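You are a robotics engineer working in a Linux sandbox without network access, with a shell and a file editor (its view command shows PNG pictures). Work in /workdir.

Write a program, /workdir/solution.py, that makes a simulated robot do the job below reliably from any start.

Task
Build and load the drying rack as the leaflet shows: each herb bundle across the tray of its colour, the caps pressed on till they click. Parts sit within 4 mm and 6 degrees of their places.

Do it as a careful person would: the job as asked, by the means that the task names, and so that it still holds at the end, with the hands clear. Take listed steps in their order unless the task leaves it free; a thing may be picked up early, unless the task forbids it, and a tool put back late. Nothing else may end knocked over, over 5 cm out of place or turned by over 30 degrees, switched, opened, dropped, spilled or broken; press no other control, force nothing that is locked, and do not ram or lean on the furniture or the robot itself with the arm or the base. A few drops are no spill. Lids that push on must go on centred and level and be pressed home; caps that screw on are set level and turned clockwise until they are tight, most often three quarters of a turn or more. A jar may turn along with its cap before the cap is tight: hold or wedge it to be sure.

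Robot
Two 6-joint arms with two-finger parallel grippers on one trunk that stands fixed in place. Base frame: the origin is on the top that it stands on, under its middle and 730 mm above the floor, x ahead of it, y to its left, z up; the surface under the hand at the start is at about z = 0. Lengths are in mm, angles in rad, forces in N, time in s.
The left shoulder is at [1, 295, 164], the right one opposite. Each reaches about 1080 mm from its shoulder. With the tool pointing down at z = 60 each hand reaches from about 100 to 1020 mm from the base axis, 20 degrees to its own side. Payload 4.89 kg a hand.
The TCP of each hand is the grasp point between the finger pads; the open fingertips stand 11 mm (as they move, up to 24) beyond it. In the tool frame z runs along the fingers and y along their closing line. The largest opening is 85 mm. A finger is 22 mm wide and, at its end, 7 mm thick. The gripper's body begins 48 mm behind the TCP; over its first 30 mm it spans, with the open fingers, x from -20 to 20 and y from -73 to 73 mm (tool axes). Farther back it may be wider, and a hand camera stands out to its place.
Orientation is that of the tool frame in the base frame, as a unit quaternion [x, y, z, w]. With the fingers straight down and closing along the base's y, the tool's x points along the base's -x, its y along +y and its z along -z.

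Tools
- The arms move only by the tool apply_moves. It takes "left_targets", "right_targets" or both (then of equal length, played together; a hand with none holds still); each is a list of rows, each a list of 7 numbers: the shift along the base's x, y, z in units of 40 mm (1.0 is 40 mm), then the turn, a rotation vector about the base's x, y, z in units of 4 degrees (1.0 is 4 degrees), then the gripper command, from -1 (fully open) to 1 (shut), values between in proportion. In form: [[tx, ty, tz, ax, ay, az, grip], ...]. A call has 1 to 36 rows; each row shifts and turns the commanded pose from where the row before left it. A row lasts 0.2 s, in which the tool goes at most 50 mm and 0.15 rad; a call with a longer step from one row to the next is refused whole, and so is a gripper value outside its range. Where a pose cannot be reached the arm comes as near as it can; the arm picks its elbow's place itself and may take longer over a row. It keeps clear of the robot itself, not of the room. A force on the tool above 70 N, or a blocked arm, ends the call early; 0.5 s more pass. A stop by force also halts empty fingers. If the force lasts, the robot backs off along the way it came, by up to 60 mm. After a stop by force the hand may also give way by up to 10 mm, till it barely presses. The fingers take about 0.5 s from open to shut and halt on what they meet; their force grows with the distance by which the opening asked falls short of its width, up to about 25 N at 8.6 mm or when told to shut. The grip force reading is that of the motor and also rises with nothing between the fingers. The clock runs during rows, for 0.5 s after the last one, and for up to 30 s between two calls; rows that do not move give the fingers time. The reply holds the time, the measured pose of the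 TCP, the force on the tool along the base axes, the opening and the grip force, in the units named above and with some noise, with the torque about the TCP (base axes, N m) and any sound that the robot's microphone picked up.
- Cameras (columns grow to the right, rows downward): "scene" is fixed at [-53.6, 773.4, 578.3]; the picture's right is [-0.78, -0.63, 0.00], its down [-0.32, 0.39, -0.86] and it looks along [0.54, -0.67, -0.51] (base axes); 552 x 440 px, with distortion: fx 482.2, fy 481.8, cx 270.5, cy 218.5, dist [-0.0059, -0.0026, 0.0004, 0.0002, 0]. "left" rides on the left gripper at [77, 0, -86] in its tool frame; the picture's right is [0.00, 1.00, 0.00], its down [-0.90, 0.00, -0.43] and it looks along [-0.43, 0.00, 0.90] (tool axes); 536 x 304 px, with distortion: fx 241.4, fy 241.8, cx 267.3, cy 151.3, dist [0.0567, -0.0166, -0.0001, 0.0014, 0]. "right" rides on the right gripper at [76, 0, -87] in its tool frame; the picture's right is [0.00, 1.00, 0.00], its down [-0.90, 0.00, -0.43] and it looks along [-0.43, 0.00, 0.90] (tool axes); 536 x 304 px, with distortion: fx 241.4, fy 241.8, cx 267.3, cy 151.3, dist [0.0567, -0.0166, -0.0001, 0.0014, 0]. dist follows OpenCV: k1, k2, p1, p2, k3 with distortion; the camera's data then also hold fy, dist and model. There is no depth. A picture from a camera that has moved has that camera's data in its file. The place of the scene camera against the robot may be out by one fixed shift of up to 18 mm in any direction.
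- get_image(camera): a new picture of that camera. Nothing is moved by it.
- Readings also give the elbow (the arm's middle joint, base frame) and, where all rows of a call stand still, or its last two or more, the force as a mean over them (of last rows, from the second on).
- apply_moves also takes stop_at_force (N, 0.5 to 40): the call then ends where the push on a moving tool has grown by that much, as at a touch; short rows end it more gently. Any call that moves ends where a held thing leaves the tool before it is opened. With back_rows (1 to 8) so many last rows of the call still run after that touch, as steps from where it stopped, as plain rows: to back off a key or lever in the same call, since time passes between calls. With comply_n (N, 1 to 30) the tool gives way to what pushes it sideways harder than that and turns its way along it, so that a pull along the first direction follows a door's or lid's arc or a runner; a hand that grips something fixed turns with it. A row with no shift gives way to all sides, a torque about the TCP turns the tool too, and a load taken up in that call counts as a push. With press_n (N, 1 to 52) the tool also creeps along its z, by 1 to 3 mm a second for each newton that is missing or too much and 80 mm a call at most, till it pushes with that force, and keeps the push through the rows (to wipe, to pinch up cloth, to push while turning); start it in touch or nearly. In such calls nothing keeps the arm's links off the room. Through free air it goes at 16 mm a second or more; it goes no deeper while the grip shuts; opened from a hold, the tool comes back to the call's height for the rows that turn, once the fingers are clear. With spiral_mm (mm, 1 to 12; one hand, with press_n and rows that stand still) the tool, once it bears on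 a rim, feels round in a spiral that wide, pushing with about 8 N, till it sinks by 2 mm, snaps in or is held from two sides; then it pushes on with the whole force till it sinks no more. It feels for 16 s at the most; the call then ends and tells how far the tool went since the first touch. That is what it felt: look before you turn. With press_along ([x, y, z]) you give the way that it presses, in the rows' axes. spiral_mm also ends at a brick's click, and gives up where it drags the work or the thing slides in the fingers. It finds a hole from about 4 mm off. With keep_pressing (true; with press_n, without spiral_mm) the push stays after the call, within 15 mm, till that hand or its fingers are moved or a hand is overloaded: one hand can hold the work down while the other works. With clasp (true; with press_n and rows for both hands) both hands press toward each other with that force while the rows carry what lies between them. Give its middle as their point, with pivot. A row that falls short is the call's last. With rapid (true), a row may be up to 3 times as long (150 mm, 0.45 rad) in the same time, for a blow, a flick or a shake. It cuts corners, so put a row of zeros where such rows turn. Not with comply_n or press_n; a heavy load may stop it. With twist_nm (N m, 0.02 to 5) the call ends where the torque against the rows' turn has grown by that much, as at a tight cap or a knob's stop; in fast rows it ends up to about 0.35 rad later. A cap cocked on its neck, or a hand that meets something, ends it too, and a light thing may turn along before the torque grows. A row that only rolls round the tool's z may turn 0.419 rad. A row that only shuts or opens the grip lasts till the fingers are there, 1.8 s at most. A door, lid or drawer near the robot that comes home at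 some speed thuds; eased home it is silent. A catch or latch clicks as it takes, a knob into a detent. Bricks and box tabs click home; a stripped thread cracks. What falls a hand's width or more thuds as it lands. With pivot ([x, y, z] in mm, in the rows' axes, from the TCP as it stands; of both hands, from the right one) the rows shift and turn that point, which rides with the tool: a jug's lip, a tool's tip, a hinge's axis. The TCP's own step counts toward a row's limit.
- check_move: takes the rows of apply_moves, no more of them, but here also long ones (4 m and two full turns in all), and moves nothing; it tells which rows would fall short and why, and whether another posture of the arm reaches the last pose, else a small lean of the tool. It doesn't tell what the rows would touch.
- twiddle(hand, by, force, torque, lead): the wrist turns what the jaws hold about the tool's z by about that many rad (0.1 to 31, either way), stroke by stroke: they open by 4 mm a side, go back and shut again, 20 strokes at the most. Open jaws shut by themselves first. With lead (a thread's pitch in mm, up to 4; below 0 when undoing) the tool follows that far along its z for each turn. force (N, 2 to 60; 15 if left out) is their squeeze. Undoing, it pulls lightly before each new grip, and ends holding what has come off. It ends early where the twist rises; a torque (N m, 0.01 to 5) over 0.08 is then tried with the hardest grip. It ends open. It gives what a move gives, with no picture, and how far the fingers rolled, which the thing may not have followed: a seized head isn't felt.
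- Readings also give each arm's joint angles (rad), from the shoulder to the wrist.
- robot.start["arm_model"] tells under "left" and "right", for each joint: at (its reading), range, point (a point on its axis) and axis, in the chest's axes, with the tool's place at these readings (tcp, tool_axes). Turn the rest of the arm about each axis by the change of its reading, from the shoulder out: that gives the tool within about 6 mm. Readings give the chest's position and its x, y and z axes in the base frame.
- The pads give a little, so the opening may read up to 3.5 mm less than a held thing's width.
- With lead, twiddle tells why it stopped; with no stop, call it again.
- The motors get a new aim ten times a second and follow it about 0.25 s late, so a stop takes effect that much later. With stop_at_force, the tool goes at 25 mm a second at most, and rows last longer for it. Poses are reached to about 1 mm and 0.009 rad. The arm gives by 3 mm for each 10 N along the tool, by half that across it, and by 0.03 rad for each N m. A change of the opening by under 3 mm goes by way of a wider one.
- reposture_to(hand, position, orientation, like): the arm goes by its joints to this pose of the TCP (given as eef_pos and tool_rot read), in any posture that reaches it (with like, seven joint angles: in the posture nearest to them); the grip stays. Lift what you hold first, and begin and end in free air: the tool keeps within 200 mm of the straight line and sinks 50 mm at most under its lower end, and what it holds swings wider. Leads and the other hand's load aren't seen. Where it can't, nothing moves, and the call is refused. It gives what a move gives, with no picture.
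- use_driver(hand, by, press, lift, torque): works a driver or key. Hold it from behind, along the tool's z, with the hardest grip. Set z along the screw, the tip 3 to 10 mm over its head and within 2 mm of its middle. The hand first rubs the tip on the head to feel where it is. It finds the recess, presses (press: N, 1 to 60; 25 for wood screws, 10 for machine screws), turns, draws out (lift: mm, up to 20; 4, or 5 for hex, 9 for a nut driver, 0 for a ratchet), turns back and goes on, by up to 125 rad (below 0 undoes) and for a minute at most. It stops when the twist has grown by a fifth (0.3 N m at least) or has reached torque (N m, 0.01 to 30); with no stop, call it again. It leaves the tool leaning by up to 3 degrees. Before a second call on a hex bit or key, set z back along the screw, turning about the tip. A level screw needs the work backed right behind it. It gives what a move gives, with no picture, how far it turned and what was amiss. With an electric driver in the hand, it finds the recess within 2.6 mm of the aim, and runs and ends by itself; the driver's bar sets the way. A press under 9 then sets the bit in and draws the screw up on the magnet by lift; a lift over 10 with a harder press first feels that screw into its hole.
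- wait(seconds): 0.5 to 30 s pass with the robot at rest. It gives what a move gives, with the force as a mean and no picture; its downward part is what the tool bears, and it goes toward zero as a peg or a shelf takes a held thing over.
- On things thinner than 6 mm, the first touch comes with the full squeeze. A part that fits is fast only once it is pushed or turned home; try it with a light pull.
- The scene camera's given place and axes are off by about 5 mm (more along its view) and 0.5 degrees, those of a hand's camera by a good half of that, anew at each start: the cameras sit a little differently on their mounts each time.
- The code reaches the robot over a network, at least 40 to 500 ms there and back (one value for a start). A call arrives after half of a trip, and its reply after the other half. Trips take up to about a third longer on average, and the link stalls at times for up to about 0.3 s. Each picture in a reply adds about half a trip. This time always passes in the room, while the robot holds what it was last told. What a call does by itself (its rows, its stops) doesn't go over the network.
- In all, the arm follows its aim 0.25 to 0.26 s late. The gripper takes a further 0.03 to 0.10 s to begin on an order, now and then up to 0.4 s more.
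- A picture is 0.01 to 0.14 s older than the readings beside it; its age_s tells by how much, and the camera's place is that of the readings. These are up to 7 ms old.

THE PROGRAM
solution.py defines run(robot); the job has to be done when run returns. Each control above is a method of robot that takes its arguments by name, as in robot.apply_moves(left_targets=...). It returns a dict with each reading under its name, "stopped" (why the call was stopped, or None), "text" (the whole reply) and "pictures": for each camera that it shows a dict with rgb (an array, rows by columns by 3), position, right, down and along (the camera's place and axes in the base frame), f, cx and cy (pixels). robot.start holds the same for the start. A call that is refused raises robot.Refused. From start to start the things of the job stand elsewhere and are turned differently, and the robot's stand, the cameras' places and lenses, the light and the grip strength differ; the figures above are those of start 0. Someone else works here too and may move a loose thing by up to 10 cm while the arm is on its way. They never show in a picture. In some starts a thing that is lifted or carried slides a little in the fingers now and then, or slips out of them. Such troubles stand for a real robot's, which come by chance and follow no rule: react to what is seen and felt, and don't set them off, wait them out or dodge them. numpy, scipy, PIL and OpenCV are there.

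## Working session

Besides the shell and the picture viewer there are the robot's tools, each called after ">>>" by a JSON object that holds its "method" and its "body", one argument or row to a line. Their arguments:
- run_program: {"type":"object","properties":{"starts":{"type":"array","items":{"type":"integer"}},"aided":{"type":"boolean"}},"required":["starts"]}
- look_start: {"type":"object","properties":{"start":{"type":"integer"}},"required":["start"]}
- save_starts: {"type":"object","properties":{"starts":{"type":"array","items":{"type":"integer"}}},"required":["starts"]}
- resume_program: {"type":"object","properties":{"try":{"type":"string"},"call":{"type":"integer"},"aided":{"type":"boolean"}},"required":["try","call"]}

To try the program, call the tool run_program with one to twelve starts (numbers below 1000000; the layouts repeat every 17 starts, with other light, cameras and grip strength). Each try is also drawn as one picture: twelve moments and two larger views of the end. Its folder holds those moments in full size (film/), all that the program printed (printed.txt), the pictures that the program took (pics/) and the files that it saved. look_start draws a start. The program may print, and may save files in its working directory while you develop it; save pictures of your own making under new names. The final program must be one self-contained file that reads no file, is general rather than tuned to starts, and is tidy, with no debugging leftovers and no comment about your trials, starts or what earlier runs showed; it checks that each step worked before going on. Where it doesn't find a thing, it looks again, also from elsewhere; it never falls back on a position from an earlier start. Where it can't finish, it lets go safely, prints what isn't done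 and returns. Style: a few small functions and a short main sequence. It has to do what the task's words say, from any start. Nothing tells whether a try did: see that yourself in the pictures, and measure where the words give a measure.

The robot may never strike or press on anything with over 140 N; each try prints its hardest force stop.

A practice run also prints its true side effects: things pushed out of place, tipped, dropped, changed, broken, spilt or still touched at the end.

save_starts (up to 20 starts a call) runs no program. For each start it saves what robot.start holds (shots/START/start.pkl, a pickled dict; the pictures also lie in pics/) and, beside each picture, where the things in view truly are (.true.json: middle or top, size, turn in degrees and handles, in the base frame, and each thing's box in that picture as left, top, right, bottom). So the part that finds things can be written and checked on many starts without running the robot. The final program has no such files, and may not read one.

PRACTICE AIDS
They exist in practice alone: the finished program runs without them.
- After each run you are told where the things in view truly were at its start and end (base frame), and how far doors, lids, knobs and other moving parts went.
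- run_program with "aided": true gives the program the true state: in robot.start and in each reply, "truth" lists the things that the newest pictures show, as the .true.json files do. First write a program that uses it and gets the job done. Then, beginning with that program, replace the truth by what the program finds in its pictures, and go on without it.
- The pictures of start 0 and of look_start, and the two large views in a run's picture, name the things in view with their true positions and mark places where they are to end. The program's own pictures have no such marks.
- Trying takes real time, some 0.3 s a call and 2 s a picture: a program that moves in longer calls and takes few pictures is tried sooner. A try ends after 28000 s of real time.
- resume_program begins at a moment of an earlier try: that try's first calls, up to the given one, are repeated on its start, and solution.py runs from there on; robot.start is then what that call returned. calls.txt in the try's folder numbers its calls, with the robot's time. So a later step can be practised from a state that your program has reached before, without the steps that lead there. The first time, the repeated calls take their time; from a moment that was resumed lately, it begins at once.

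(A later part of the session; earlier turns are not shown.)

```bash
cd /workdir/dev; cat p5_move.py p6_scene.py
```

```text
# ---------------------------------------------------------------- moving

HOVER = 70


def line(start, end, step=40, swing=7):
    """Poses along a straight way, without its start."""
    shift, turn = difference(start, end)
    count = int(np.ceil(max(norm(shift) / step, norm(turn) / swing, 1)))
    shares = np.arange(1, count + 1)[:, None] / count
    return list(rigid(start[:3, 3] + shares * shift,
                      Rotation.from_rotvec(shares * turn, degrees=True) * Rotation.from_matrix(start[:3, :3])))


def arc(sign, start, end, long_way):
    """Poses along a swing round an arm's base; a load that is level at both ends stays level."""
    *_, z, w = Rotation.from_matrix(end[:3, :3] @ start[:3, :3].T).as_quat(canonical=True)
    twist = np.degrees(2 * np.arctan2(z, w))
    twist -= long_way * np.copysign(360, twist)
    base = frame(*SHOULDER[:2] * (1, sign))
    a, b = inv(base) @ start, inv(base) @ end
    first, last = (np.degrees(np.arctan2(pose[1, 3], pose[0, 3])) for pose in (a, b))
    shift, lean = difference(frame(yaw=-first) @ a, frame(yaw=-last) @ b)[0], difference(a, frame(yaw=-twist) @ b)[1]
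    length = norm(shift) + np.radians(abs(last - first)) * max(norm(a[:2, 3]), norm(b[:2, 3]))
    shares = np.linspace(0, 1, int(max(length / 40, (abs(twist) + norm(lean)) / 7)) + 2)[1:]
    places = apply(frame(yaw=shares * (last - first)), [a[:3, 3]])[:, 0] + (
        apply(frame(yaw=first + shares * (last - first)), [shift])[:, 0] * shares[:, None])
    turns = (Rotation.from_euler("z", shares[:, None] * twist, degrees=True)
             * Rotation.from_rotvec(shares[:, None] * lean, degrees=True) * Rotation.from_matrix(a[:3, :3]))
    return list(base @ rigid(places, turns))


def home(sign):
    return frame(400, 440 * sign, 380) @ DOWN


def viewpoint(target, distance, yaw, slant, step=(0, 0)):
    """The tool's pose from which its camera looks at a point, or a step beside it, slanting from the vertical."""
    return frame(*target, yaw, -slant) @ frame(*step, distance) @ DOWN @ inv(frame(77, 0, -86, pitch=-25.5))


def approach(tool):
    """The empty hand's last poses on its way to a hold: it comes from above and then along its fingers."""
    return [raised(tool @ frame(z=-45), HOVER - 45), tool @ frame(z=-32), tool]


class Arm:
    """One arm with its hand, its camera and what it holds; aim is the commanded pose, pose the measured one."""

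    def __init__(self, robot, side):
        self.robot, self.side, self.sign = robot, side, 1 if side == "left" else -1
        self.mount, self.opening, self.sounds = np.eye(4), 85, []
        self.load = self.hold = self.grasp = self.origin = None
        self.read(robot.start)
        self.aim = self.pose

    def read(self, reply):
        self.pose = rigid(reply[self.side + "_eef_pos"], Rotation.from_quat(reply[self.side + "_tool_rot"]))
        self.width, self.force = reply[self.side + "_gripper_width"], np.array(reply[self.side + "_ft_force"])
        self.sounds += re.findall(r"\b(snap|click|pop)\b", "".join(re.findall("heard:.*", reply["text"])))
        if self.load:
            self.load.pose = self.pose @ self.grasp
        return reply

    def balls(self):
        return posture(self.sign, self.pose, self.width)[1]

    def rows(self, poses):
        return {self.side + "_targets": [[*map(float, shift / 40), *map(float, turn / 4), float(1 - self.opening / 42.5)]
                                         for shift, turn in map(difference, [self.aim, *poses], poses)]}

    def follow(self, poses, **options):
        """Runs through poses, until the robot stops; the aim is then drawn towards what was measured."""
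        for first in range(0, len(poses), 36):
            way = poses[first:first + 36]
            reply = self.read(self.robot.apply_moves(**self.rows(way), **options))
            if reply["stopped"]:
                passed = [pose for a, b in zip([self.aim, *way], way) for pose in line(a, b, .25)]
                way = [min(passed, key=lambda pose: norm((pose - self.pose)[:3] * (100, 100, 100, 1)))]
            shift, turn = apart(way[-1], self.pose)
            self.aim = self.pose if shift > 4 or turn > 1 or "press_n" in options else (
                frame(*.25 * (self.pose - way[-1])[:3, 3]) @ way[-1])
            if self.load and self.width < self.hold.width / 2:
                fallen, self.load = self.load, None
                fallen.lose(doubts=2)
                raise Failed(f"the {fallen.kind.name} slipped out of the fingers")
            if reply["stopped"]:
                break
        return reply

    def move(self, poses):
        """Goes along a free way and eases to rest."""
        reply = self.follow(poses[:-1] + line([self.aim, *poses][-2], poses[-1], 12) + poses[-1:])
        if reply["stopped"] or apart(self.pose, poses[-1])[0] > 15:
            raise Failed(f"the {self.side} arm did not get through: {reply['stopped']}")

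    def settle(self, pose, tolerance=.8):
        for _ in range(4):
            self.move(line(self.aim, pose))
            if apart(self.pose, pose)[0] < tolerance:
                return

    def lift(self, height):
        self.move(line(self.aim, raised(self.aim, height), 20))

    def touch(self, pose, force):
        """Goes gently towards a pose; tells whether something was met on the way."""
        return bool(self.follow(line(self.aim, pose, 4), stop_at_force=force)["stopped"])

    def grip(self, opening):
        if opening != self.opening:
            self.opening = opening
            self.follow([self.aim])


class Space:
    """Where an arm, with a given opening and load, stays clear of everything."""

    def __init__(self, arm, opening, things, other=None, load=None, grasp=None):
        self.sign, self.opening, self.solids = arm.sign, opening, Solids(things)
        self.other = other.balls() if other else posture(-arm.sign, home(-arm.sign), 85)[1]
        self.cargo = apply(grasp, load.kind.hull) if load else None

    def room(self, tool):
        slack, balls = posture(self.sign, tool, self.opening)
        if slack < 0 or gap(balls[28:], balls[:16]) < 25:
            return -np.inf
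        moving = balls[3:]
        to_things = self.solids.distance(moving[:, :3]) - moving[:, 3] - np.where(moving[:, 3] > 45, 10, 0)
        rooms = [3 + 150 * slack, to_things.min(), (moving[:, 2] - moving[:, 3]).min() + 4, gap(moving, self.other) - 25]
        if self.cargo is not None:
            cargo = apply(tool, self.cargo)
            rooms += [self.solids.distance(cargo).min(), cargo[:, 2].min() + 4,
                      gap(np.c_[cargo, 0 * cargo[:, 0]], np.vstack([balls[2:25], self.other[2:]])) - 20]
        return min(rooms)

    def room_along(self, stops):
        return min(self.room(pose) for a, b in zip(stops, stops[1:]) for pose in [a, *line(a, b, 25)])

    def routes(self, start, end, attempts):
        """Free ways up, across and down: plain ones first, then by random stops. Only their ends may be snug."""
        snug = [min(3, self.room(pose) - 1) for pose in (start, end)]

        def free(pose):
            ways = [np.hypot(*(pose - other)[:2, 3]) + apart(pose, other)[1] for other in (start, end)]
            return self.room(pose) >= min(18 if attempt < 300 else 10, *(snug + np.divide(ways, 15)))

        for attempt in range(attempts):
            level = max(start[2, 3], end[2, 3]) + 40 * (attempt // 2)
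            rises = (level - start[2, 3], level - end[2, 3]) if attempt < 14 else RANDOM.choice((0, 0, 30, 60, 90, 200), 2)
            stops = [raised(start, rises[0]), raised(end, rises[1])]
            if attempt >= 30 and attempt % 3:
                x, y, z, yaw = RANDOM.uniform((250, -150, 100, -180), (520, 450, 480, 180))
                stops.insert(1, frame(x, self.sign * y, z, yaw) @ frame(*-start[:3, 3]) @ start)
            across = [pose for a, b in zip(stops, stops[1:])
                      for pose in arc(self.sign, a, b, attempt % 2 if attempt < 30 else RANDOM.integers(2))]
            route = line(start, stops[0]) + across + line(stops[-1], end)
            if all(map(free, stops + route[::5] + route)):
                yield route


# ---------------------------------------------------------------- the scene

class Scene:
    """The arms, and what is known of the things on the table."""

    def __init__(self, robot):
        self.robot, self.arms, self.mirages = robot, [Arm(robot, "right"), Arm(robot, "left")], []
        self.corner, self.leaflet, self.foot = Thing(CORNER), Thing(LEAFLET), Thing(FOOT)
        self.things = [Thing(CAMERA_POLE, np.eye(4)), self.corner, self.leaflet,
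                       *map(Thing, [*TRAYS.values(), *BUNDLES.values()]), self.foot,
                       *map(Thing, [RAIL, RAIL, HOLDER, CAP, CAP, CAP, CAP])]

    def the(self, kind):
        """A part of this kind that is still to be built in."""
        for thing in self.besides():
            if thing.kind is kind and not thing.built:
                return thing
        raise Failed(f"the {kind.name} was not found")

    def besides(self, *things):
        return [thing for thing in self.things if thing.pose is not None and thing not in things]

    def built(self):
        return [thing for thing in self.things if thing.built]

    def lost(self):
        return [thing for thing in self.things if thing.pose is None]

    def on_table(self):
        """The loose parts that lie about, and do not stand in the holder or sit in the rack."""
        return [thing for thing in self.besides(self.foot, *self.built(), *(arm.load for arm in self.arms))
                if thing.kind.loose and (thing.pose[2, 3] < 40 and len(thing.kind.marks) or not thing.upright)]

    def other(self, arm):
        return self.arms[self.arms.index(arm) - 1]

    def table(self):
        x, y = self.corner.pose[:2, 3]
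        return (40, x - 8), (y + 8, y + 1192)

    # Getting about and taking pictures

    def travel(self, arm, goal, pace=45):
        space = Space(arm, arm.opening, self.besides(arm.load), self.other(arm), arm.load, arm.grasp)
        for route in islice(space.routes(arm.aim, goal, 2000), 25):
            outline = route[::-(len(route) // 36 + 1)][::-1]
            if "fall short" not in self.robot.check_move(**arm.rows(outline))["text"]:
                return arm.move([pose for a, b in zip([arm.aim, *route], route) for pose in line(a, b, pace, pace / 4)])
        raise Failed(f"the {arm.side} arm has no free way")

    def park(self, arm):
        if apart(arm.pose, home(arm.sign))[0] > 15:
            self.travel(arm, home(arm.sign))

    def go(self, arm, goal, pace=45):
        self.park(self.other(arm))
        self.travel(arm, goal, pace)

    def picture(self, arm):
        data = self.robot.get_image(camera=arm.side)["pictures"][arm.side]
        return Picture(data, arm, np.vstack([each.balls() for each in self.arms]))

    def view(self, arm, pose):
        arm.grip(85)
        self.go(arm, pose)
        return self.picture(arm)

    def overview(self, arms, swing=0):
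        """Pictures from above of each arm's half of the table."""
        stations = ((500, 400, 0), (380, 430, -80), (420, 200, -80), (280, 120, -150))
        return [self.view(arm, viewpoint((x, y * arm.sign, 0), 450, (yaw + swing) * arm.sign, 0))
                for arm in arms for x, y, yaw in stations]

    def look_at(self, point, yaw, distance, slants, arms=None, steps=((0, 0),)):
        """Pictures of a point from about that direction, by the first arm that has room; none if there is no room."""
        for arm in arms or self.arms[::-1 if point[1] > 0 else 1]:
            space = Space(arm, 85, self.besides())
            for slant, more, swing in product(slants, (0, 70), (0, -30, 30)):
                poses = [viewpoint(point, distance + more, yaw + swing, slant, step) for step in steps]
                if all(space.room(pose) > 20 for pose in poses):
                    return [self.view(arm, pose) for pose in poses]
        return []

    def look_round(self, point, distance, slants):
        return [picture for yaw in (0, 90, 180, 270) for picture in self.look_at(point, yaw, distance, slants)]

    # Finding things

    def confirm(self, thing, pictures, expected):
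        """Refines a thing's pose, and tells whether the pictures show it there."""
        kind, others = thing.kind, self.besides(thing)
        if kind in BUNDLES.values():
            trays = [other for other in others if other.kind in TRAYS.values()]
            others = [other for other in others if other not in trays]
            balance(thing, Evidence(pictures, others))
            if thing.pose[2, 3] < 8:
                in_tray = any(tray.distance([thing.middle * (1, 1, .2)]) < 0 for tray in trays)
                thing.pose = frame(*thing.middle[:2], BUNDLE_SEAT[2, 3] * in_tray, heading(thing.pose))
        elif fit(thing, pictures, others, reach=12 if expected else 5) < (.35 if expected else .55):
            if kind in (CAP, LADDER, SIGN):
                return False
        (score,), (seen,) = Evidence(pictures, others).score(kind, thing.pose[None])
        return min(score, seen - .1) > (.25 if expected else .4)

    def find(self, thing, pictures):
        """Checks a thing's place, or searches the table for it if that is unknown; tells whether it was found."""
        known, rejected = thing.pose, []
        if known is not None and self.confirm(thing, pictures, True):
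            return True
        while known is None and len(rejected) < 4 and len(thing.kind.marks) and pictures:
            evidence = Evidence(pictures, self.besides(thing) + self.mirages + rejected)
            thing.pose = evidence.search(thing.kind, *self.table())
            if self.confirm(thing, pictures, False):
                return True
            rejected.append(copy(thing))
        thing.pose = known
        return False

    def strange_points(self, centre, size):
        """Points round a place that stand above the table and belong to no known thing, and the pictures of them."""
        steps = ((0, 0), (50, 0), (0, 60), (-50, 0), (0, -60))
        target = np.minimum(centre, (np.inf, np.inf, max(size / 3, centre[2] - 150)))
        groups = [self.look_at(target, yaw, 300 + size / 2, (25, 10), steps=steps) for yaw in (0, 120, 240)]
        points = np.vstack([np.empty((0, 3))] + [surface_points(pictures) for pictures in groups if pictures])
        points = np.unique((points[norm((points - centre)[:, :2], axis=1) < 170 + size / 2] / 3).round() * 3, axis=0)
        return RANDOM.permutation(points[Solids(self.besides()).distance(points) > 7])[:300], sum(groups, [])

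    def find_fallen(self, thing):
        """Finds a part however it lies near where it was last seen: roughly by its bulk, then by its edges."""
        kind, others = thing.kind, self.besides(thing)
        points, pictures = self.strange_points(thing.last_seen, kind.size)
        if len(points) < 15:
            return False
        turn = 450 / kind.size
        lean = 0 if kind is CAP or kind in BUNDLES.values() else turn
        freedoms = np.array([(3, 3, 0, turn, 0, 0), (3, 3, 3, turn, lean, lean)])
        poses, shares, freedoms = map(np.array, zip(*((pose, share, freedom) for rest in kind.rests for freedom in freedoms
                                                      for pose, share in lay_into(kind, points, rest, freedom))))
        merits = shares / shares.max() + Evidence(pictures, others).score(kind, poses)[0] + .1 * (freedoms[:, 2] == 0)
        thing.pose = poses[merits.argmax()]
        pictures = self.look_round(thing.middle, 150 + kind.size / 2, (40, 25, 10)) or pictures
        if kind not in BUNDLES.values():
            trials = [(Thing(kind, pose), merit, freedom) for pose, merit, freedom in zip(poses, merits, freedoms)
                      if merit > merits.max() - .35]
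            ratings = [fit(trial, pictures, others, freedom) + .3 * merit for trial, merit, freedom in trials]
            thing.pose = trials[np.argmax(ratings)][0].pose
        if kind is CAP:
            thing.pose = max(thing.pose, thing.pose @ frame(z=18, pitch=180), key=lambda pose: hollowness(pose, pictures))
        if self.confirm(thing, pictures, True):
            thing.doubts = 0
        else:
            thing.pose = None
        return thing.pose is not None

    def find_again(self, thing, pictures):
        """Searches for a part that was seen before, in some pictures and from all sides of its last place."""
        if (thing.doubts > 1 or not len(thing.kind.marks)) and self.find_fallen(thing):
            return
        if self.find(thing, pictures) or self.find(thing, self.look_round(thing.last_seen, 330, (25, 10))):
            if thing.doubts > 1:
                upright = thing.pose
                thing.lose()
                if not self.find_fallen(thing):
                    thing.pose = upright
            thing.doubts = 0

    def find_lost(self, pictures):
        """Searches for all things whose place is unknown, with more pictures from elsewhere if need be."""
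        for swing in (0, 40, -20, 80):
            if swing and self.lost():
                pictures = self.overview(self.arms, swing)
                self.mirages = self.mirages[:0 if swing == 80 else None]
            for thing in self.lost():
                if thing.last_seen is not None:
                    self.find_again(thing, pictures)
                elif self.find(thing, pictures) and thing.kind is HOLDER:
                    self.things += [Thing(kind, thing.pose @ place) for kind, place in STORED]

    def find_furniture(self, pictures):
        x, y, _ = lattice((650, 850), (-850, -450), 0, 6).T
        self.corner.pose = Evidence(pictures, self.besides()).climb(CORNER, frame(x, y), (4, 2, 1), turn=.1)
        x, y, _ = apply(self.corner.pose, lattice((-330, -150), (250, 950), 0, 8)).T
        guesses, evidence = frame(x, y, 0, RANDOM.uniform(-10, 10, len(x))), Evidence(pictures, self.besides(self.leaflet))
        self.leaflet.pose = evidence.climb(LEAFLET, guesses, (12, 7, 4, 2, 1), turn=.3)

    def find_front(self, pictures):
        """Turns the foot's pose so that the face with the label is its front."""
        def brownness(pose):
            def faces(picture):
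                _, y, z = apply(inv(pose), [picture.pose[:3, 3]])[0]
                return -58 - y > .3 * z

            label = apply(pose, lattice((-28, 28), -58, (14, 18), 4))
            votes, seen = Evidence(pictures, self.besides(self.foot)).at(label, COLOURS.index("brown"), faces)
            return np.where(seen, votes, .6).mean()

        self.foot.pose = min((self.foot.pose @ frame(yaw=yaw) for yaw in (0, 180)), key=brownness)

    def survey(self):
        """Finds everything from above, then looks closely all round the foot, which also tunes the cameras."""
        for arm in self.arms:
            arm.lift(380 - arm.pose[2, 3])
        taken = {arm: self.overview([arm]) for arm in self.arms}
        for arm in self.arms:
            arm.mount = calibrate(taken[arm])
        self.find_furniture(sum(taken.values(), []))
        self.find_lost(sum(taken.values(), []))
        for kind in FOOT, HOLDER:
            self.the(kind)
        for arm in self.arms[::-1]:
            for face in self.foot.pose @ frame(0, 0, 16, (0, 90, 180, 270)) @ frame(-50):
                taken[arm] += self.look_at(face[:3, 3], heading(face), 230, (35, 20, 5), [arm])
            arm.mount = calibrate(taken[arm])
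        fit(self.foot, sum(taken.values(), []), self.besides(self.foot))
        self.find_front(sum(taken.values(), []))

    def survey_again(self):
        """Checks where the rack and the loose parts are, and finds those that are elsewhere now."""
        for thing in self.besides(self.foot, *self.built()):
            if thing.doubts > 1:
                thing.lose()
        pictures = self.overview(self.arms)
        for thing in self.lost():
            if thing.doubts > 1:
                self.find_fallen(thing)
        self.find_rack(pictures)
        for thing in self.on_table():
            _, (seen,) = Evidence(pictures, self.besides(thing)).score(thing.kind, thing.pose[None])
            if thing.upright and seen > .6 and not self.find(thing, pictures):
                thing.lose()
        self.find_lost(pictures)

    def move_rack(self, pose):
        shift = pose @ inv(self.foot.pose)
        for thing in {self.foot, *self.built()}:
            thing.pose = shift @ thing.pose

    def measure_rack(self, pictures):
        """Moves all that is built to where pictures show it, and tells whether they do."""
        parts = [(inv(self.foot.pose) @ thing.pose, thing.kind) for thing in dict.fromkeys([self.foot, *self.built()])
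                 if thing.kind not in BUNDLES.values()]
        shape = Kind("rack", [block.moved(place) for place, kind in parts for block in kind.blocks],
                     lines=[moved_edges(edges, place) for place, kind in parts for edges in kind.lines])
        rack = Thing(shape, self.foot.pose)
        seen = fit(rack, pictures, self.besides(self.foot, *self.built()), (2, 2, 0, 2, 0, 0)) > .33
        if seen:
            self.move_rack(rack.pose)
        return seen

    def find_rack(self, pictures):
        """Follows the rack if it has been shifted as a whole."""
        if not self.measure_rack(pictures):
            before = self.foot.pose
            found = Evidence(pictures, self.besides(self.foot, *self.built())).search(FOOT, *self.table())
            self.move_rack(min(found, found @ frame(yaw=180), key=lambda pose: apart(pose, before)[1]))
            if not self.measure_rack(pictures):
                self.move_rack(before)
```

```bash
cd /workdir/dev; cat p7_hand.py; cat hook.py hook2.py
```

```text
# ---------------------------------------------------------------- planning

@dataclass
class Plan:
    """Which arm takes a part by which hold, from where, and the part's last poses on the way to its place."""
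    arm: Arm
    hold: Hold
    start: np.ndarray
    way: np.ndarray


def from_above(pose):
    return np.array([raised(pose, HOVER), pose])


def options(arms, kind, holds, starts, ways, things):
    """Plans for bringing a part from one of some starts along one of some ways, the most comfortable first."""
    space = cache(lambda arm, opening: Space(arm, opening, things))
    starts, ways = np.reshape(starts, (-1, 4, 4)), [way @ frame(yaw=turn) for way in ways for turn in kind.turns]
    ends = np.array([way[-1] for way in ways])

    def tightness(arm, hold, way):
        stops = [*way @ hold.pose, *approach(way[-1] @ hold.pose)[1::-1]]
        if space(arm, hold.opening).room(stops[-3]) < 1 or space(arm, 85).room(stops[-1]) < 1:
            return np.inf
        room = space(arm, hold.opening).room_along(stops)
        return 100 / (2 + min(room, 15)) - 100 / 17 if room >= 1 else np.inf

    def stretch(poses):
        return np.array([abs(norm(poses[:, :2, 3] - SHOULDER[:2] * (1, arm.sign), axis=1) - 400) / 40 for arm in arms])

    costs = (np.array([hold.cost for hold in holds])[:, None, None] - starts[:, :3, 0] @ ends[:, :3, 0].T
             + stretch(starts)[:, None, :, None] + stretch(ends)[:, None, None])
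    taken, placed = set(), set()
    while costs.min(initial=np.inf) < np.inf:
        arm, hold, start, way = np.unravel_index(costs.argmin(), costs.shape)
        if (arm, hold, start) not in taken and (len(starts) == 1 or (arm, hold, way) in placed):
            taken.add((arm, hold, start))
            costs[arm, hold, start] += tightness(arms[arm], holds[hold], from_above(starts[start]))
        elif (arm, hold, way) not in placed:
            placed.add((arm, hold, way))
            costs[arm, hold, :, way] += tightness(arms[arm], holds[hold], ways[way])
        else:
            costs[(arm, hold, start, way) if len(starts) == 1 else np.s_[:, :, start]] = np.inf
            yield Plan(arms[arm], holds[hold], starts[start], ways[way])


def passable(plan, kind, things):
    """Whether the arm has a way to a plan's start, across with the part, and back."""
    arm, tool = plan.arm, plan.hold.pose
    empty, loaded = Space(arm, 85, things), Space(arm, plan.hold.width, things, None, Thing(kind), inv(tool))
    legs = ((loaded, raised(plan.start, HOVER) @ tool, plan.way[0] @ tool),
            (empty, home(arm.sign), approach(plan.start @ tool)[0]), (empty, approach(plan.way[-1] @ tool)[0], home(arm.sign)))
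    return all(next(space.routes(a, b, 120), None) for space, a, b in legs)


def choose(scene, thing, ways, rough=False, ignored=()):
    """The best plan for a part as it lies, or None."""
    things = scene.besides(thing, *ignored)
    plans = islice(options(scene.arms, thing.kind, thing.holds(rough), [thing.pose], ways, things), 8)
    return next((plan for plan in plans if passable(plan, thing.kind, things)), None)


def reachable(scene, thing, things, rough=False):
    return any(options(scene.arms, thing.kind, thing.holds(rough), [thing.pose], [from_above(thing.pose)], things))


def free_spots(scene, thing, near, avoid=()):
    """Places on the table with room for a thing, the nearest to a point first; a fallen thing may stay lying."""
    (_, far), (right, left) = scene.table()
    x, y, yaw = RANDOM.uniform((150, right + 100, -180), (far - 100, left - 100, 180), (4000, 3)).T
    rests = RANDOM.choice(thing.kind.rests[:1 if thing.upright else None], 4000)
    solids = Solids([*scene.besides(thing), *avoid])
    for pose in (frame(x, y, 0, yaw) @ rests)[np.argsort(np.hypot(x - near[0], y - near[1]))]:
        if solids.distance(apply(pose, thing.kind.hull)).min() > 20:
            yield pose


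# ---------------------------------------------------------------- handling

def withdraw(arm):
    """Opens the fingers just enough and takes them away from a part."""
    arm.load = None
    arm.grip(arm.hold.opening)
    above, back, _ = approach(arm.aim)
    arm.move(line(arm.aim, back, 20) + line(back, above, 20))


def close_on(arm, thing, hold):
    _, back, take = approach(thing.pose @ hold.pose)
    arm.hold = hold
    arm.grip(hold.opening)
    arm.settle(back)
    if not arm.touch(take, 5) or apart(arm.pose, take)[0] < 3:
        arm.settle(take)
        arm.grip(0)
        if abs(arm.width - hold.width) < 4:
            arm.load, arm.grasp, arm.origin = thing, inv(hold.pose), thing.pose
            return
    withdraw(arm)
    thing.doubts += 1
    raise Failed(f"the fingers did not get the {thing.kind.name}")


def grasp(scene, thing, plan):
    """Looks at a part from close by and closes the fingers on it."""
    if not scene.find(thing, [scene.view(plan.arm, approach(thing.pose @ plan.hold.pose)[0])]):
        scene.mirages += [copy(thing)] * (thing.kind is CAP)
        thing.doubts += 1
        if thing is not scene.foot:
            thing.lose()
        raise Failed(f"the {thing.kind.name} is not where it was")
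    close_on(plan.arm, thing, plan.hold)


def carry(scene, thing, plan, pace=45):
    """Picks a part up and takes it to the start of its way."""
    grasp(scene, thing, plan)
    plan.arm.move(line(plan.arm.aim, raised(plan.arm.aim, HOVER), min(pace, 20)))
    scene.go(plan.arm, plan.way[0] @ plan.hold.pose, pace)


def release(arm, pose):
    """Lets go of a part that has come to rest at a pose."""
    arm.load.pose = pose
    withdraw(arm)


def measure_load(scene, arm, picture):
    """Finds how a part lies in the fingers, which let it slide between them only."""
    fit(arm.load, [picture], scene.besides(arm.load), (2.5, .3, 2.5, .2, 3, .2), arm.pose)
    arm.grasp = inv(arm.pose) @ arm.load.pose


def bring(arm, pose):
    arm.settle(pose @ inv(arm.grasp))


def push(arm, pose, force):
    """Takes a carried part gently towards a pose; tells whether it met something."""
    return arm.touch(pose @ inv(arm.grasp), force)


def lower(arm, goal):
    """Lowers a carried part until it rests."""
    bring(arm, raised(goal, 30))
    push(arm, raised(goal, -2), 3)
    if arm.load.pose[2, 3] > goal[2, 3] + 10:
        raise Failed(f"something is under the {arm.load.kind.name}")


def shift(scene, thing, spots):
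    """Moves a thing to an easy one among the first of some spots."""
    spots = islice(spots, 300)
    while ways := [from_above(spot) for spot in islice(spots, 6)]:
        if plan := choose(scene, thing, ways, rough=True):
            carry(scene, thing, plan)
            lower(plan.arm, plan.way[-1])
            return release(plan.arm, plan.way[-1])
    raise Failed(f"the {thing.kind.name} cannot be moved aside")


def free_up(scene, thing):
    """Moves a loose neighbour away if that keeps the fingers from a part."""
    neighbours = sorted(scene.on_table(), key=lambda other: norm(other.middle - thing.middle))[:4]
    for other in neighbours:
        if choose(scene, thing, [from_above(thing.pose)], rough=True, ignored=[other]):
            if other is not thing:
                shift(scene, other, free_spots(scene, other, other.middle, [Thing(HOLDER, frame(*thing.middle[:2]))]))
            return
    thing.lose(doubts=1)
    raise Failed(f"the {thing.kind.name} is out of reach")


def plan_for(scene, thing, ways, suits=lambda spot: True):
    """A plan for a part. If there is none as it lies, the part is first put on a suitable spot."""
    for _ in range(3):
        if suits(thing.pose) and (plan := choose(scene, thing, ways)):
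            return plan
        if thing in scene.on_table():
            free_up(scene, thing)
            things, spots = scene.besides(thing), free_spots(scene, thing, (thing.middle + ways[0][0, :3, 3]) / 2)
            plans = options(scene.arms, thing.kind, thing.holds(), list(islice(spots, 500 // len(ways))), ways, things)
            shift(scene, thing, (plan.start for plan in plans if suits(plan.start) and passable(plan, thing.kind, things)))
    thing.doubts += 1
    raise Failed(f"there is no way for the {thing.kind.name}")


def put_back(scene, arm):
    """Returns a part to where it was taken from, or else lowers it where it is."""
    thing = arm.load
    thing.doubts += 1
    try:
        arm.touch(raised(arm.aim, 30), 8)
        scene.go(arm, raised(arm.origin, HOVER) @ inv(arm.grasp), 14)
        lower(arm, arm.origin)
        release(arm, arm.origin)
    except Failed:
        if arm.load:
            arm.touch(raised(arm.aim, -apply(thing.pose, thing.kind.hull)[:, 2].min()), 3)
            thing.doubts += 1
            withdraw(arm)


def free_hands(scene):
    for arm in scene.arms:
        if arm.load:
            put_back(scene, arm)
        if arm.pose[2, 3] < 300:
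            arm.touch(raised(arm.aim, 30), 8)



# ======== development hook
import pickle, time, traceback
np.set_printoptions(precision=1, suppress=True, linewidth=200)
LOG = open('log.txt', 'w')
STATE = {'truth': None, 'calls': 0, 'n': 0, 'clock': 0}
def log(*a):
    print(f"[{STATE['calls']} {STATE['clock']:.0f}s]", *a, file=LOG, flush=True)
def vals(pose):
    return np.r_[pose[:3, 3], Rotation.from_matrix(pose[:3, :3]).as_euler('ZYX', degrees=True)].round(1)
class Spy:
    def __init__(s, robot): s.robot, s.start, s.Refused = robot, robot.start, robot.Refused
    def __getattr__(s, name):
        def call(**kw):
            r = getattr(s.robot, name)(**kw); STATE['calls'] += 1; STATE['clock'] = r.get('clock', STATE['clock'])
            if r.get('truth'): STATE['truth'] = r['truth']
            STATE['reply'] = r
            extra = [l for l in r['text'].split('\n') if not l.startswith(('left_', 'right_', 'clock', 'chest', 'left joints', 'right joints', 'head pan'))]
            if name == 'apply_moves' and (extra or r['stopped']): (lambda t: t and log('   reply:', t[:300]))(' | '.join(l for l in extra if 'by as much as was asked' not in l and 'so far' not in l))
            if name == 'check_move' and 'fall short' in r['text']: log('   check:', r['text'][:130])
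            return r
        return call
def truth_of(thing):
    names = {'foot': 'rack foot', 'cap': 'dowel cap', 'sign': 'drying sign'}
    n = names.get(thing.kind.name, thing.kind.name.replace(' tray', ' drying tray'))
    mid = apply(thing.pose, [thing.kind.extent.mean(1) * (1, 'tray' not in n, 1)])[0]
    c = [u for u in STATE['truth'] or [] if u['name'] == n]
    if not c: return ''
    u = min(c, key=lambda u: norm(mid - u['centre']))
    per = 360 if 'tray' in n else 180
    return f"err {mid - u['centre']} yaw {(heading(thing.pose) - u['yaw'] + per / 2) % per - per / 2:.1f} tilt {np.degrees(np.arccos(min(thing.pose[2, 2], 1))):.0f}/{u['tilt']}"
def overlay(p, things, f=2, others=()):
    im = cv2.resize(p.rgb[..., ::-1], None, fx=f, fy=f, interpolation=cv2.INTER_CUBIC); S = Solids([*things, *others])
    for t in things:
        if t.kind is CORNER: continue
        m, s = edge_points(t, p, S)
        for a, b in zip(p.project(apply(t.pose, m - s * .2)), p.project(apply(t.pose, m + s * .2))):
            if abs(a).max() < 1000 and abs(b).max() < 1000:
                cv2.line(im, tuple((((a + .5) * f - .5) * 16).astype(int)), tuple((((b + .5) * f - .5) * 16).astype(int)), (255, 255, 0), 1, cv2.LINE_AA, 4)
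    return im
def dump(name, scene, p, things=None):
    STATE['n'] += 1; name = f"d{STATE['n']:03d}_{name}"
    cv2.imwrite(name + '.jpg', overlay(p, things or scene.besides(), others=scene.besides()), [1, 88])
    pickle.dump(dict(rgb=p.rgb, given=p.given, focus=p.focus, centre=p.centre, dist=p.dist, robot=p.robot > 0, tool=p.tool, mount=p.arm.mount, side=p.arm.side,
        things=[(t.kind.name, t.pose, t.built) for t in scene.things], truth=STATE['truth']), open(name + '.pkl', 'wb'))
    return name
def save_state(scene, name):
    import base64, zlib
    d = dict(things=[(t.kind.name, t.pose, t.built, t.last_seen, t.doubts) for t in scene.things], mounts=[a.mount for a in scene.arms], openings=[a.opening for a in scene.arms], aims=[a.aim for a in scene.arms],
             loads=[(scene.things.index(a.load), a.grasp) if a.load else None for a in scene.arms], calls=STATE['calls'])
    open(f"state_{name}.txt", 'w').write(repr(base64.b64encode(zlib.compress(pickle.dumps(d)))))
    log('STATE', name)
def load_state(scene, text):
    import base64, zlib
    d = pickle.loads(zlib.decompress(base64.b64decode(text)))
    kinds = {k.name: k for k in [CAMERA_POLE, CORNER, LEAFLET, FOOT, RAIL, HOLDER, CAP, LADDER, SIGN, *TRAYS.values(), *BUNDLES.values()]}
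    scene.things = [Thing(kinds[n], *r) for n, *r in d['things']]
    scene.corner, scene.leaflet = scene.things[1:3]; scene.foot = next(t for t in scene.things if t.kind is FOOT)
    for a, m, o, aim, l in zip(scene.arms, d['mounts'], d['openings'], d['aims'], d['loads']):
        a.mount, a.opening, a.aim = m, o, aim
        if l: a.load, a.grasp = scene.things[l[0]], l[1]
    STATE['calls'] = d['calls']
SC = {}
def wrap(owner, name, after=None, before=None):
    get = (lambda: globals()[name]) if owner is None else (lambda: getattr(owner, name))
    inner = get()
    def outer(*a, **k):
        pre = before(*a, **k) if before else None
        r = inner(*a, **k)
        if after:
            try: after(r, pre, *a, **k)
            except Exception: log('HOOKERR', traceback.format_exc()[-300:])
        return r
    if owner is None: globals()[name] = outer
    else: setattr(owner, name, outer)
def _find(r, pre, scene, thing, pictures):
    sc = ''
    if thing.pose is not None and len(thing.kind.marks): sc = np.round(Evidence(pictures, scene.besides(thing)).score(thing.kind, thing.pose[None]), 2).ravel().tolist()
    if len(pictures) == 1 or pre is None or not r:
        log('  find', thing.kind.name, len(pictures), 'OK' if r else 'NO', sc, round(STATE.get('agree', 0), 2), '' if thing.pose is None else f'{vals(thing.pose)[:4]} {truth_of(thing)}', dump('find', scene, pictures[0]) if len(pictures) == 1 else '')
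wrap(Scene, 'find', _find, lambda scene, thing, pictures: thing.pose)
wrap(None, 'fit', lambda r, *a, **k: STATE.update(agree=r))
wrap(Scene, 'measure_rack', lambda r, pre, scene, p: log('  rack', round(STATE['agree'], 2), vals(inv(pre) @ scene.foot.pose)[[0, 1, 3]], truth_of(scene.foot), '' if p[0].arm.load else dump('rack', scene, p[0])), lambda scene, p: scene.foot.pose)
wrap(None, 'measure_load', lambda r, pre, scene, arm, p: log('  load', round(STATE['agree'], 2), vals(inv(pre) @ arm.load.pose), truth_of(arm.load), 'w', arm.width, dump('load', scene, p)), lambda scene, arm, p: arm.load.pose)
wrap(None, 'close_on', lambda r, pre, arm, t, hold: log('  grasp', t.kind.name, arm.side, vals(hold.pose), 'w', arm.width))
def _fallen(r, pre, scene, t):
    log('  FALLEN', t.kind.name, r, '' if t.pose is None else f"{vals(t.pose)} {truth_of(t)} agree {STATE['agree']:.2f}", [(u['name'], u['centre'], u['tilt']) for u in STATE['truth'] or [] if u['tilt'] > 4 and 'leaflet' not in u['name']])
    for p in STATE.pop('round', []): dump('fallen', scene, p)
wrap(Scene, 'find_fallen', _fallen)
wrap(Scene, 'look_round', lambda r, *a: STATE.update(round=r))
wrap(None, 'press_home', lambda r, pre, scene, arm, part: log('  pressed', part.kind.name, arm.sounds))
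def _touch(r, pre, arm, pose, force):
    if arm.load: log('  touch', force, r, vals(inv(SC['s'].foot.pose) @ arm.load.pose) if SC['s'].foot.pose is not None else '', arm.force, arm.width)
    elif r: log('  touch0', force, r, (arm.pose - pose)[:3, 3], arm.force, arm.width)
wrap(Arm, 'touch', _touch)
wrap(Scene, '__init__', lambda r, pre, scene, robot: SC.update(s=scene))
def _survey(r, pre, scene):
    log('survey', [vals(a.mount) for a in scene.arms], vals(scene.foot.pose), truth_of(scene.foot))
wrap(Scene, 'survey', _survey)
def _step(scene, step, *a):
    name = '_'.join([step.__name__] + [x if isinstance(x, str) else x.name.replace(' ', '') for x in a if not isinstance(x, np.ndarray)])
    save_state(scene, f"{STATE['calls']}_{name}")
wrap(None, 'persist', None, _step)
_print = print
def print(*a, **k):
    if 'file' not in k: log('PRINT', *a)
    _print(*a, **k)
_run = run
def run(robot):
    t0 = time.time()
    try: _run(Spy(robot))
    except Exception: log(traceback.format_exc()); _print('CRASH')
    log('real time', time.time() - t0)
```

```bash
cd /workdir/dev; cat p8_job.py; cat t_fall2.py; cat /tmp/dbg.py; cat mkres.sh plan.sh ends.py
```

```text
# ---------------------------------------------------------------- the foot

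def tray_way(foot, colour):
    """A carried tray's way onto its ledges; it ends short, where the hand that carries it still clears the rack."""
    return foot @ TRAY_SEATS[colour] @ frame(0, (-100, -14, -14), (10, 10, 0))


def pushing_room(arm, hold, foot, colour, things):
    """The room that an arm has to push a tray home from the end of its way."""
    stops = [*approach(tray_way(foot, colour)[-1] @ hold.pose), foot @ TRAY_SEATS[colour] @ frame(0, 2, 1) @ hold.pose]
    return Space(arm, hold.opening, things).room_along(stops)


def with_frame(scene, foot):
    """What will stand on the table when the trays go in, apart from the loose parts."""
    return ([thing for thing in scene.besides() if not thing.kind.loose or thing.kind is SIGN] + [Thing(FOOT, foot)]
            + [Thing(kind, foot @ seat) for kind in (LADDER, RAIL, CAP) for seat in SEATS[kind]])


def loadable(scene, foot, margin):
    """Whether every tray could be slid into a rack that stands there."""
    things, tray = with_frame(scene, foot), Thing(TRAYS["green"])

    def carries(arm, hold, way):
        return (Space(arm, hold.opening, things, None, tray, inv(hold.pose)).room(way[0] @ hold.pose) > margin
                and Space(arm, hold.opening, things).room_along(way @ hold.pose) > margin)

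    return all(any(carries(arm, hold, tray_way(foot, colour)) for arm in scene.arms for hold in tray.kind.holds)
               and any(pushing_room(arm, hold, foot, colour, things) > margin for arm in scene.arms for hold in PUSHING_HOLDS)
               for colour in HERBS)


def turning_plan(scene):
    """How to drag and turn the foot so that its front is free, and which loose parts lie in the way of that."""
    foot, choices = scene.foot, []
    for x, y, turn in RANDOM.uniform((-130, -130, -190), (70, 130, 190), (1200, 3)):
        way = np.array([foot.pose, *frame(x, y) @ foot.pose @ frame(yaw=np.linspace(0, turn, 13))])
        swept = np.vstack(apply(np.array([*line(*way[:2], 15), *way]), ring(95, 58, [9], 15)))
        in_way = [thing for thing in scene.besides(foot) if thing.distance(swept).min() < 7]
        if all(thing.kind.loose for thing in in_way):
            choices.append((100 * len(in_way) + np.hypot(x, y) + abs(turn) / 4, way, in_way))
    for _, way, in_way in sorted(choices, key=lambda choice: choice[0]):
        if loadable(scene, way[-1], 8) and (plan := choose(scene, foot, [way], ignored=in_way)):
            return plan, in_way
    raise Failed("there is no room to turn the foot")


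def place_foot(scene):
    """The foot stays where it is, unless its front has no room for the trays."""
    foot = scene.foot
    if not loadable(scene, foot.pose, 4):
        plan, in_way = turning_plan(scene)
        for thing in in_way:
            shift(scene, thing, free_spots(scene, thing, thing.middle, [Thing(FOOT, pose) for pose in plan.way]))
        grasp(scene, foot, plan)
        stops, plan.arm.load = [foot.pose, *plan.way[1:]], None
        try:
            plan.arm.move([pose @ plan.hold.pose for a, b in zip(stops, stops[1:]) for pose in line(a, b, 8, 3)])
        finally:
            end = plan.arm.pose @ plan.arm.grasp
            foot.pose = frame(*end[:2, 3], 0, heading(end))
            withdraw(plan.arm)
        if not scene.find(foot, [scene.view(plan.arm, plan.arm.aim)]):
            raise Failed("the foot is not where it should be")
    foot.built = True


def clear_round_rack(scene):
    """Moves parts that the finished rack would put out of reach, as far as the hands get at them now."""
    foot = scene.foot.pose
    rack = with_frame(scene, foot) + [Thing(TRAYS[colour], foot @ TRAY_SEATS[colour]) for colour in HERBS]
    for thing in scene.on_table():
        if not reachable(scene, thing, rack, True) and reachable(scene, thing, scene.besides(thing), True):
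            spots = free_spots(scene, thing, thing.middle, [Thing(FOOT, foot @ frame(y=y)) for y in (-90, 70)])
            shift(scene, thing, (spot for spot in spots if reachable(scene, Thing(thing.kind, spot), rack)))


# ---------------------------------------------------------------- ladders, rails, caps and the sign

def free_seats(scene, kind):
    taken = [thing.pose for thing in scene.built() if thing.kind is kind]
    return [seat for seat in scene.foot.pose @ SEATS[kind] if all(apart(seat, pose)[0] > 10 for pose in taken)]


def lay_flat(scene, rail):
    """A rail that has fallen on its side is leaned over so far that it tips flat when let go."""
    free_up(scene, rail)
    spots = (spot for spot in free_spots(scene, rail, rail.middle) if spot[2, 2] > .99)
    shift(scene, rail, (spot @ lean for spot in spots for lean in (np.eye(4), frame(z=7.7, roll=50))))
    rail.pose = frame(*rail.pose[:2, 3], 0, heading(rail.pose))


def thread(scene, arm, seat):
    """Feels for the opening under a carried part, round its seat in the foot's frame, and lowers the part into it."""
    part, depth = arm.load, DEPTHS[arm.load.kind]
    for count in range(36):
        if count % 6 == 0:
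            bring(arm, scene.foot.pose @ raised(seat, depth + 14))
            picture = scene.picture(arm)
            if not scene.measure_rack([picture]) and arm.pose[2, 2] < -.7:
                raise Failed("the rack is not where it was")
            measure_load(scene, arm, picture)
        radius = .5 * np.sqrt(count)
        goal = scene.foot.pose @ frame(radius * np.cos(2.4 * count), radius * np.sin(2.4 * count)) @ seat
        bring(arm, raised(goal, part.pose[2, 3] - seat[2, 3]))
        if not push(arm, raised(goal, -10), 3):
            break
        if part.pose[2, 3] < seat[2, 3] + depth / 2 + 1:
            return
        arm.lift(4)
    part.doubts += 1
    raise Failed(f"the {part.kind.name} does not go in")


def clicked(arm):
    return arm.sounds[-1:] in (["snap"], ["click"])


def press(arm, pose, forces):
    """Presses harder and harder, but not after a click."""
    for force in forces:
        if not clicked(arm):
            arm.touch(pose, force)


def press_home(scene, arm, part):
    """Presses on a mounted part with the shut fingertips, which also tells whether it is down on its seat."""
    top = part.pose @ frame(z=TOPS[part.kind] + FINGERTIP, yaw=range(0, 360, 30)) @ DOWN
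    arm, tool = max(product([arm, scene.other(arm)], top),
                    key=lambda choice: min(Space(choice[0], 0, scene.besides(part)).room_along(from_above(choice[1])), 5))
    arm.grip(0)
    scene.go(arm, raised(tool, HOVER))
    arm.settle(raised(tool, 25))
    arm.sounds.clear()
    press(arm, raised(tool, -7), (8, 14, 22) if part.kind is CAP else (6, 10))
    excess = arm.pose[2, 3] - tool[2, 3]
    arm.lift(HOVER)
    if abs(excess) > 3.5 and not clicked(arm):
        part.pose, part.built, part.doubts = raised(part.pose, excess), False, 2
        raise Failed(f"the {part.kind.name} is not on its seat")


def mount(scene, kind):
    """A part goes into or onto the next seat of its kind; a cap is pressed until it clicks."""
    if not (seats := free_seats(scene, kind)):
        return
    part = scene.the(kind)
    if kind is RAIL and not part.upright:
        lay_flat(scene, part)
    plan = plan_for(scene, part, [from_above(seat) for seat in seats[:1 if part.upright else None]])
    arm, seat = plan.arm, inv(scene.foot.pose) @ plan.way[-1]
    carry(scene, part, plan)
    arm.sounds.clear()
    thread(scene, arm, seat)
    press(arm, raised(arm.aim, -12), (6, 10) if kind is CAP else (6,))
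    seated = clicked(arm) if kind is CAP else abs(part.pose[2, 3] - seat[2, 3]) < 2
    part.built = True
    release(arm, scene.foot.pose @ seat)
    if not seated:
        press_home(scene, arm, part)


# ---------------------------------------------------------------- bundles and trays

def look_at_rack(scene, arm, height):
    """Measures the rack from its front, and returns the pictures."""
    for each in arm, scene.other(arm):
        front = apply(scene.foot.pose, [(0, -45, height)])[0]
        pictures = scene.look_at(front, heading(scene.foot.pose) + 90, 230, (50, 35, 20), [each])
        if pictures and scene.measure_rack(pictures):
            return pictures
    raise Failed("the rack is not where it was")


def lay_bundle(scene, tray, bundle):
    """A bundle goes across its tray; the side wall, which it nudges, tells where the middle is."""
    plan = plan_for(scene, bundle, [from_above(tray.pose @ BUNDLE_SEAT)])
    arm, seat = plan.arm, inv(tray.pose) @ plan.way[-1]
    carry(scene, bundle, plan)
    if not scene.find(tray, [scene.picture(arm)]):
        tray.doubts += 1
        raise Failed(f"the {tray.kind.name} is not where it was")
    lower(arm, tray.pose @ seat)
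    arm.lift(1.5)
    push(arm, bundle.pose @ frame(BUNDLE_PLAY + 4.5), 4)
    bring(arm, bundle.pose @ frame(-BUNDLE_PLAY))
    push(arm, raised(bundle.pose, -1.5), 3)
    tray.pose = frame(*bundle.middle[:2], seat[2, 3], heading(bundle.pose)) @ inv(seat)
    release(arm, tray.pose @ seat)
    pictures = scene.look_at(bundle.middle, heading(arm.aim) + 180, 220, (0, 15), [arm]) or [scene.view(arm, arm.aim)]
    if not (scene.find(tray, pictures) and scene.find(bundle, pictures)):
        raise Failed(f"the {bundle.kind.name} is not seen in its tray")


def fill_tray(scene, colour):
    """Puts a tray within easy reach if need be and lays its bundle in; returns the plan for carrying the tray."""
    tray, bundle, ways = scene.the(TRAYS[colour]), scene.the(BUNDLES[colour]), [tray_way(scene.foot.pose, colour)]

    def fillable(pose):
        things = [*scene.besides(tray, bundle), Thing(tray.kind, pose)]
        flat = pose[2, 3] < 1 and pose[2, 2] > .9999
        return flat and reachable(scene, Thing(bundle.kind, pose @ BUNDLE_SEAT), things)

    plan_for(scene, tray, ways, fillable)
    for _ in range(3):
        lay_bundle(scene, tray, bundle)
        offset = inv(tray.pose @ BUNDLE_SEAT) @ bundle.pose
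        if abs(offset[0, 3]) < 5.5 and abs(offset[1, 3]) < 2.5 and abs(offset[1, 0]) < .06:
            return plan_for(scene, tray, ways)
    raise Failed(f"the {bundle.kind.name} does not lie true in its tray")


def slide_in(scene, colour, plan):
    """A filled tray goes by its knob onto its ledges."""
    tray, bundle, arm = scene.the(TRAYS[colour]), scene.the(BUNDLES[colour]), plan.arm
    look_at_rack(scene, arm, TRAY_SEATS[colour][2, 3])
    plan.way = tray_way(scene.foot.pose, colour)
    bundle.lose()
    carry(scene, tray, plan, 14)
    for aside in (0, 1.5, -1.5):
        outside, inside, short = tray_way(scene.foot.pose, colour) @ frame(aside)
        measure_load(scene, arm, scene.picture(arm))
        if apart(arm.grasp, inv(plan.hold.pose))[1] > 10:
            raise Failed(f"the {tray.kind.name} sags in the fingers")
        bring(arm, outside)
        if not push(arm, inside, 2) or apart(tray.pose, inside)[0] < 3:
            push(arm, raised(short, -1), 3)
            bundle.pose = short @ BUNDLE_SEAT
            return release(arm, short)
        bring(arm, outside)
    raise Failed(f"the {tray.kind.name} caught on the rack")


def push_home(scene, colour):
    """A tray on its ledges is pushed against its stop by a hand that leans away from the rack, and eased back."""
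    tray, bundle, foot = scene.the(TRAYS[colour]), scene.the(BUNDLES[colour]), scene.foot
    arms, things = sorted(scene.arms, key=lambda arm: apart(arm.pose, tray.pose)[0]), scene.besides(tray, bundle)
    arm, hold = max(product(arms, PUSHING_HOLDS), key=lambda choice: min(pushing_room(*choice, foot.pose, colour, things), 8))
    scene.go(arm, approach(tray.pose @ hold.pose)[0])
    close_on(arm, tray, hold)
    seat = foot.pose @ TRAY_SEATS[colour]
    push(arm, seat @ frame(0, 5, 1.5), 5)
    bring(arm, tray.pose @ frame(0, -1.5, -1.5))
    bundle.pose = seat @ BUNDLE_SEAT
    release(arm, seat)
    pictures = look_at_rack(scene, arm, seat[2, 3])
    tray.pose = seat = foot.pose @ TRAY_SEATS[colour]
    fit(tray, pictures, scene.besides(tray, bundle), (2, 2, 0, 1, 0, 0))
    if apart(tray.pose, seat)[0] > 5:
        raise Failed(f"the {tray.kind.name} is not home")
    tray.pose, tray.built, bundle.pose, bundle.built = seat, True, seat @ BUNDLE_SEAT, True


def load_tray(scene, colour):
    if scene.the(TRAYS[colour]) in scene.on_table():
        slide_in(scene, colour, fill_tray(scene, colour))
    push_home(scene, colour)


# ---------------------------------------------------------------- the job

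def persist(scene, step, *arguments):
    """Does a step; after any trouble the hands are freed and the table is surveyed before the next attempt."""
    for attempt in range(6):
        try:
            if attempt and scene.foot.pose is not None:
                free_hands(scene)
                scene.survey_again()
            return step(scene, *arguments)
        except (Failed, scene.robot.Refused) as trouble:
            if attempt == 5:
                raise Failed(trouble) from trouble
            print(f"Trying again: {trouble}")


def build(scene):
    persist(scene, Scene.survey)
    persist(scene, place_foot)
    for kind in LADDER, RAIL, CAP:
        persist(scene, clear_round_rack)
        for _ in SEATS[kind]:
            persist(scene, mount, kind)
    for colour in HERBS:
        persist(scene, load_tray, colour)
    persist(scene, mount, SIGN)


def run(robot):
    scene = Scene(robot)
    try:
        build(scene)
        print("The rack is built and loaded.")
    except Failed as trouble:
        missing = [thing.kind.name for thing in scene.things if thing.kind.loose and not thing.built]
        print(f"Not finished, because {trouble}. Not in place: {', '.join(missing)}.")
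    with suppress(Failed, robot.Refused):
        free_hands(scene)
        for arm in scene.arms:
            scene.park(arm)
exec(open('/workdir/dev/cases.py').read())
for f in ('p5_move','p6_scene'): exec(open(f'/workdir/dev/{f}.py').read())
def tilt(p): return np.degrees(np.arccos(np.clip(p[2,2],-1,1)))
ims=[]
for k,tag in [c for c in ALL if any(a in f'{c[0]}{c[1]}' for a in sys.argv[1:])]:
    kind,last,u,S,th=case(k,tag); t0=time.time()
    if not u or not S['top']: continue
    for (k2,t2) in ALL:
        if k2==k and t2!=tag:
            kd,_,u2=pickle.load(open(f'/workdir/runs/017_start{k}/case_{t2}.pk','rb'))
            if u2 and not (tag=='ladder1' and t2=='ladder2') and norm(np.array(u2['centre'])-u['centre'])>20:
                th.append(Thing(KINDS[kd],frame(*u2['centre'],u2['yaw'],90*(t2=='ladder1'))@frame(*-KINDS[kd].middle)))
    sc=Scene.__new__(Scene); t=Thing(kind,last); t.lose(2); sc.things=th+[t]; G=[S['top'],S['obl'],[]]
    sc.look_at=lambda *a,**k: G.pop(0); sc.look_round=lambda *a: S['near']
    ok=sc.find_fallen(t)
    print(k,tag,'true tilt',u['tilt'],len(S['near']),f'{time.time()-t0:.0f}s',ok,*((t.middle-u['centre'],round(tilt(t.pose)),[round(hollowness(p,S['near']),2) for p in (t.pose,t.pose@frame(z=18,pitch=180))] if kind is CAP else '') if ok else ()),flush=True)
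src=open('/workdir/dev/t_fall2.py').read().replace("exec(open(f'/workdir/dev/{f}.py').read())","exec(open(f'/workdir/dev/{f}.py').read().replace('            thing.pose = trials[np','            DBG(trials,ratings,poses,merits,shares,Evidence(pictures, others).score(kind, poses)[0])\\n            thing.pose = trials[np'))")
def DBG(trials,ratings,poses,merits,shares,col):
    for T in (0,90,180):
        i=[j for j in range(len(poses)) if abs(tilt(poses[j])-T)<5]; j=[j for j,t in enumerate(trials) if abs(tilt(t[0].pose)-T)<5]
        print('   ',T,'merit %.2f share %.2f'%(merits[i].max(),shares[i].max()/shares.max()),len(j),'rating %.2f agree %.2f'%(max([ratings[a] for a in j] or [0]),max([ratings[a]-.3*trials[a][1] for a in j] or [0])))
exec(src)
#!/bin/bash
# usage: mkres.sh statefile expfile
cd /workdir/dev; (echo "SAVED = $(cat $1)"; cat $2) > /tmp/res.py
cat >> /tmp/res.py <<'PY'
def _run(robot):
    scene = Scene(robot); load_state(scene, SAVED); experiment(scene)
PY
./build.sh hook.py hook2.py /tmp/res.py
./build.sh hook.py hook2.py; (timeout 550 python3 offplan.py 0 1 2 3 4 5 6 7 8 > /tmp/o1 2>&1 & timeout 550 python3 offplan.py 9 10 11 12 13 14 15 16 > /tmp/o2 2>&1; wait); cat /tmp/o1 /tmp/o2
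"""offsets of the parts from their places, from the last truth seen in the dumps of each run"""
import sys,glob,pickle,numpy as np,os
from scipy.spatial.transform import Rotation as R
for run in sys.argv[1:]:
    fs=sorted(glob.glob(run+'/d*.pkl')); last={}
    if not fs: continue
    for f in fs[-14:]:
        T=pickle.load(open(f,'rb'))['truth'] or []
        foot=[u for u in T if u['name']=='rack foot']
        if not foot: continue
        c=np.array(foot[0]['centre']); Rm=R.from_euler('z',foot[0]['yaw'],degrees=True).as_matrix()
        for u in T:
            if 'tray' in u['name'] or 'bundle' in u['name']:
                o=(np.array(u['centre'])-c)@Rm
                if u['centre'][2]>40 and np.hypot(*o[:2])<40: last[u['name']]=(o[0],o[1]+(17 if 'tray' in u['name'] else 6),(u['yaw']-foot[0]['yaw']+90)%180-90)
    print(os.path.basename(run),' '.join(f"{n[:3]}({v[0]:.1f},{v[1]:.1f},{v[2]:.0f})" for n,v in last.items()))
```

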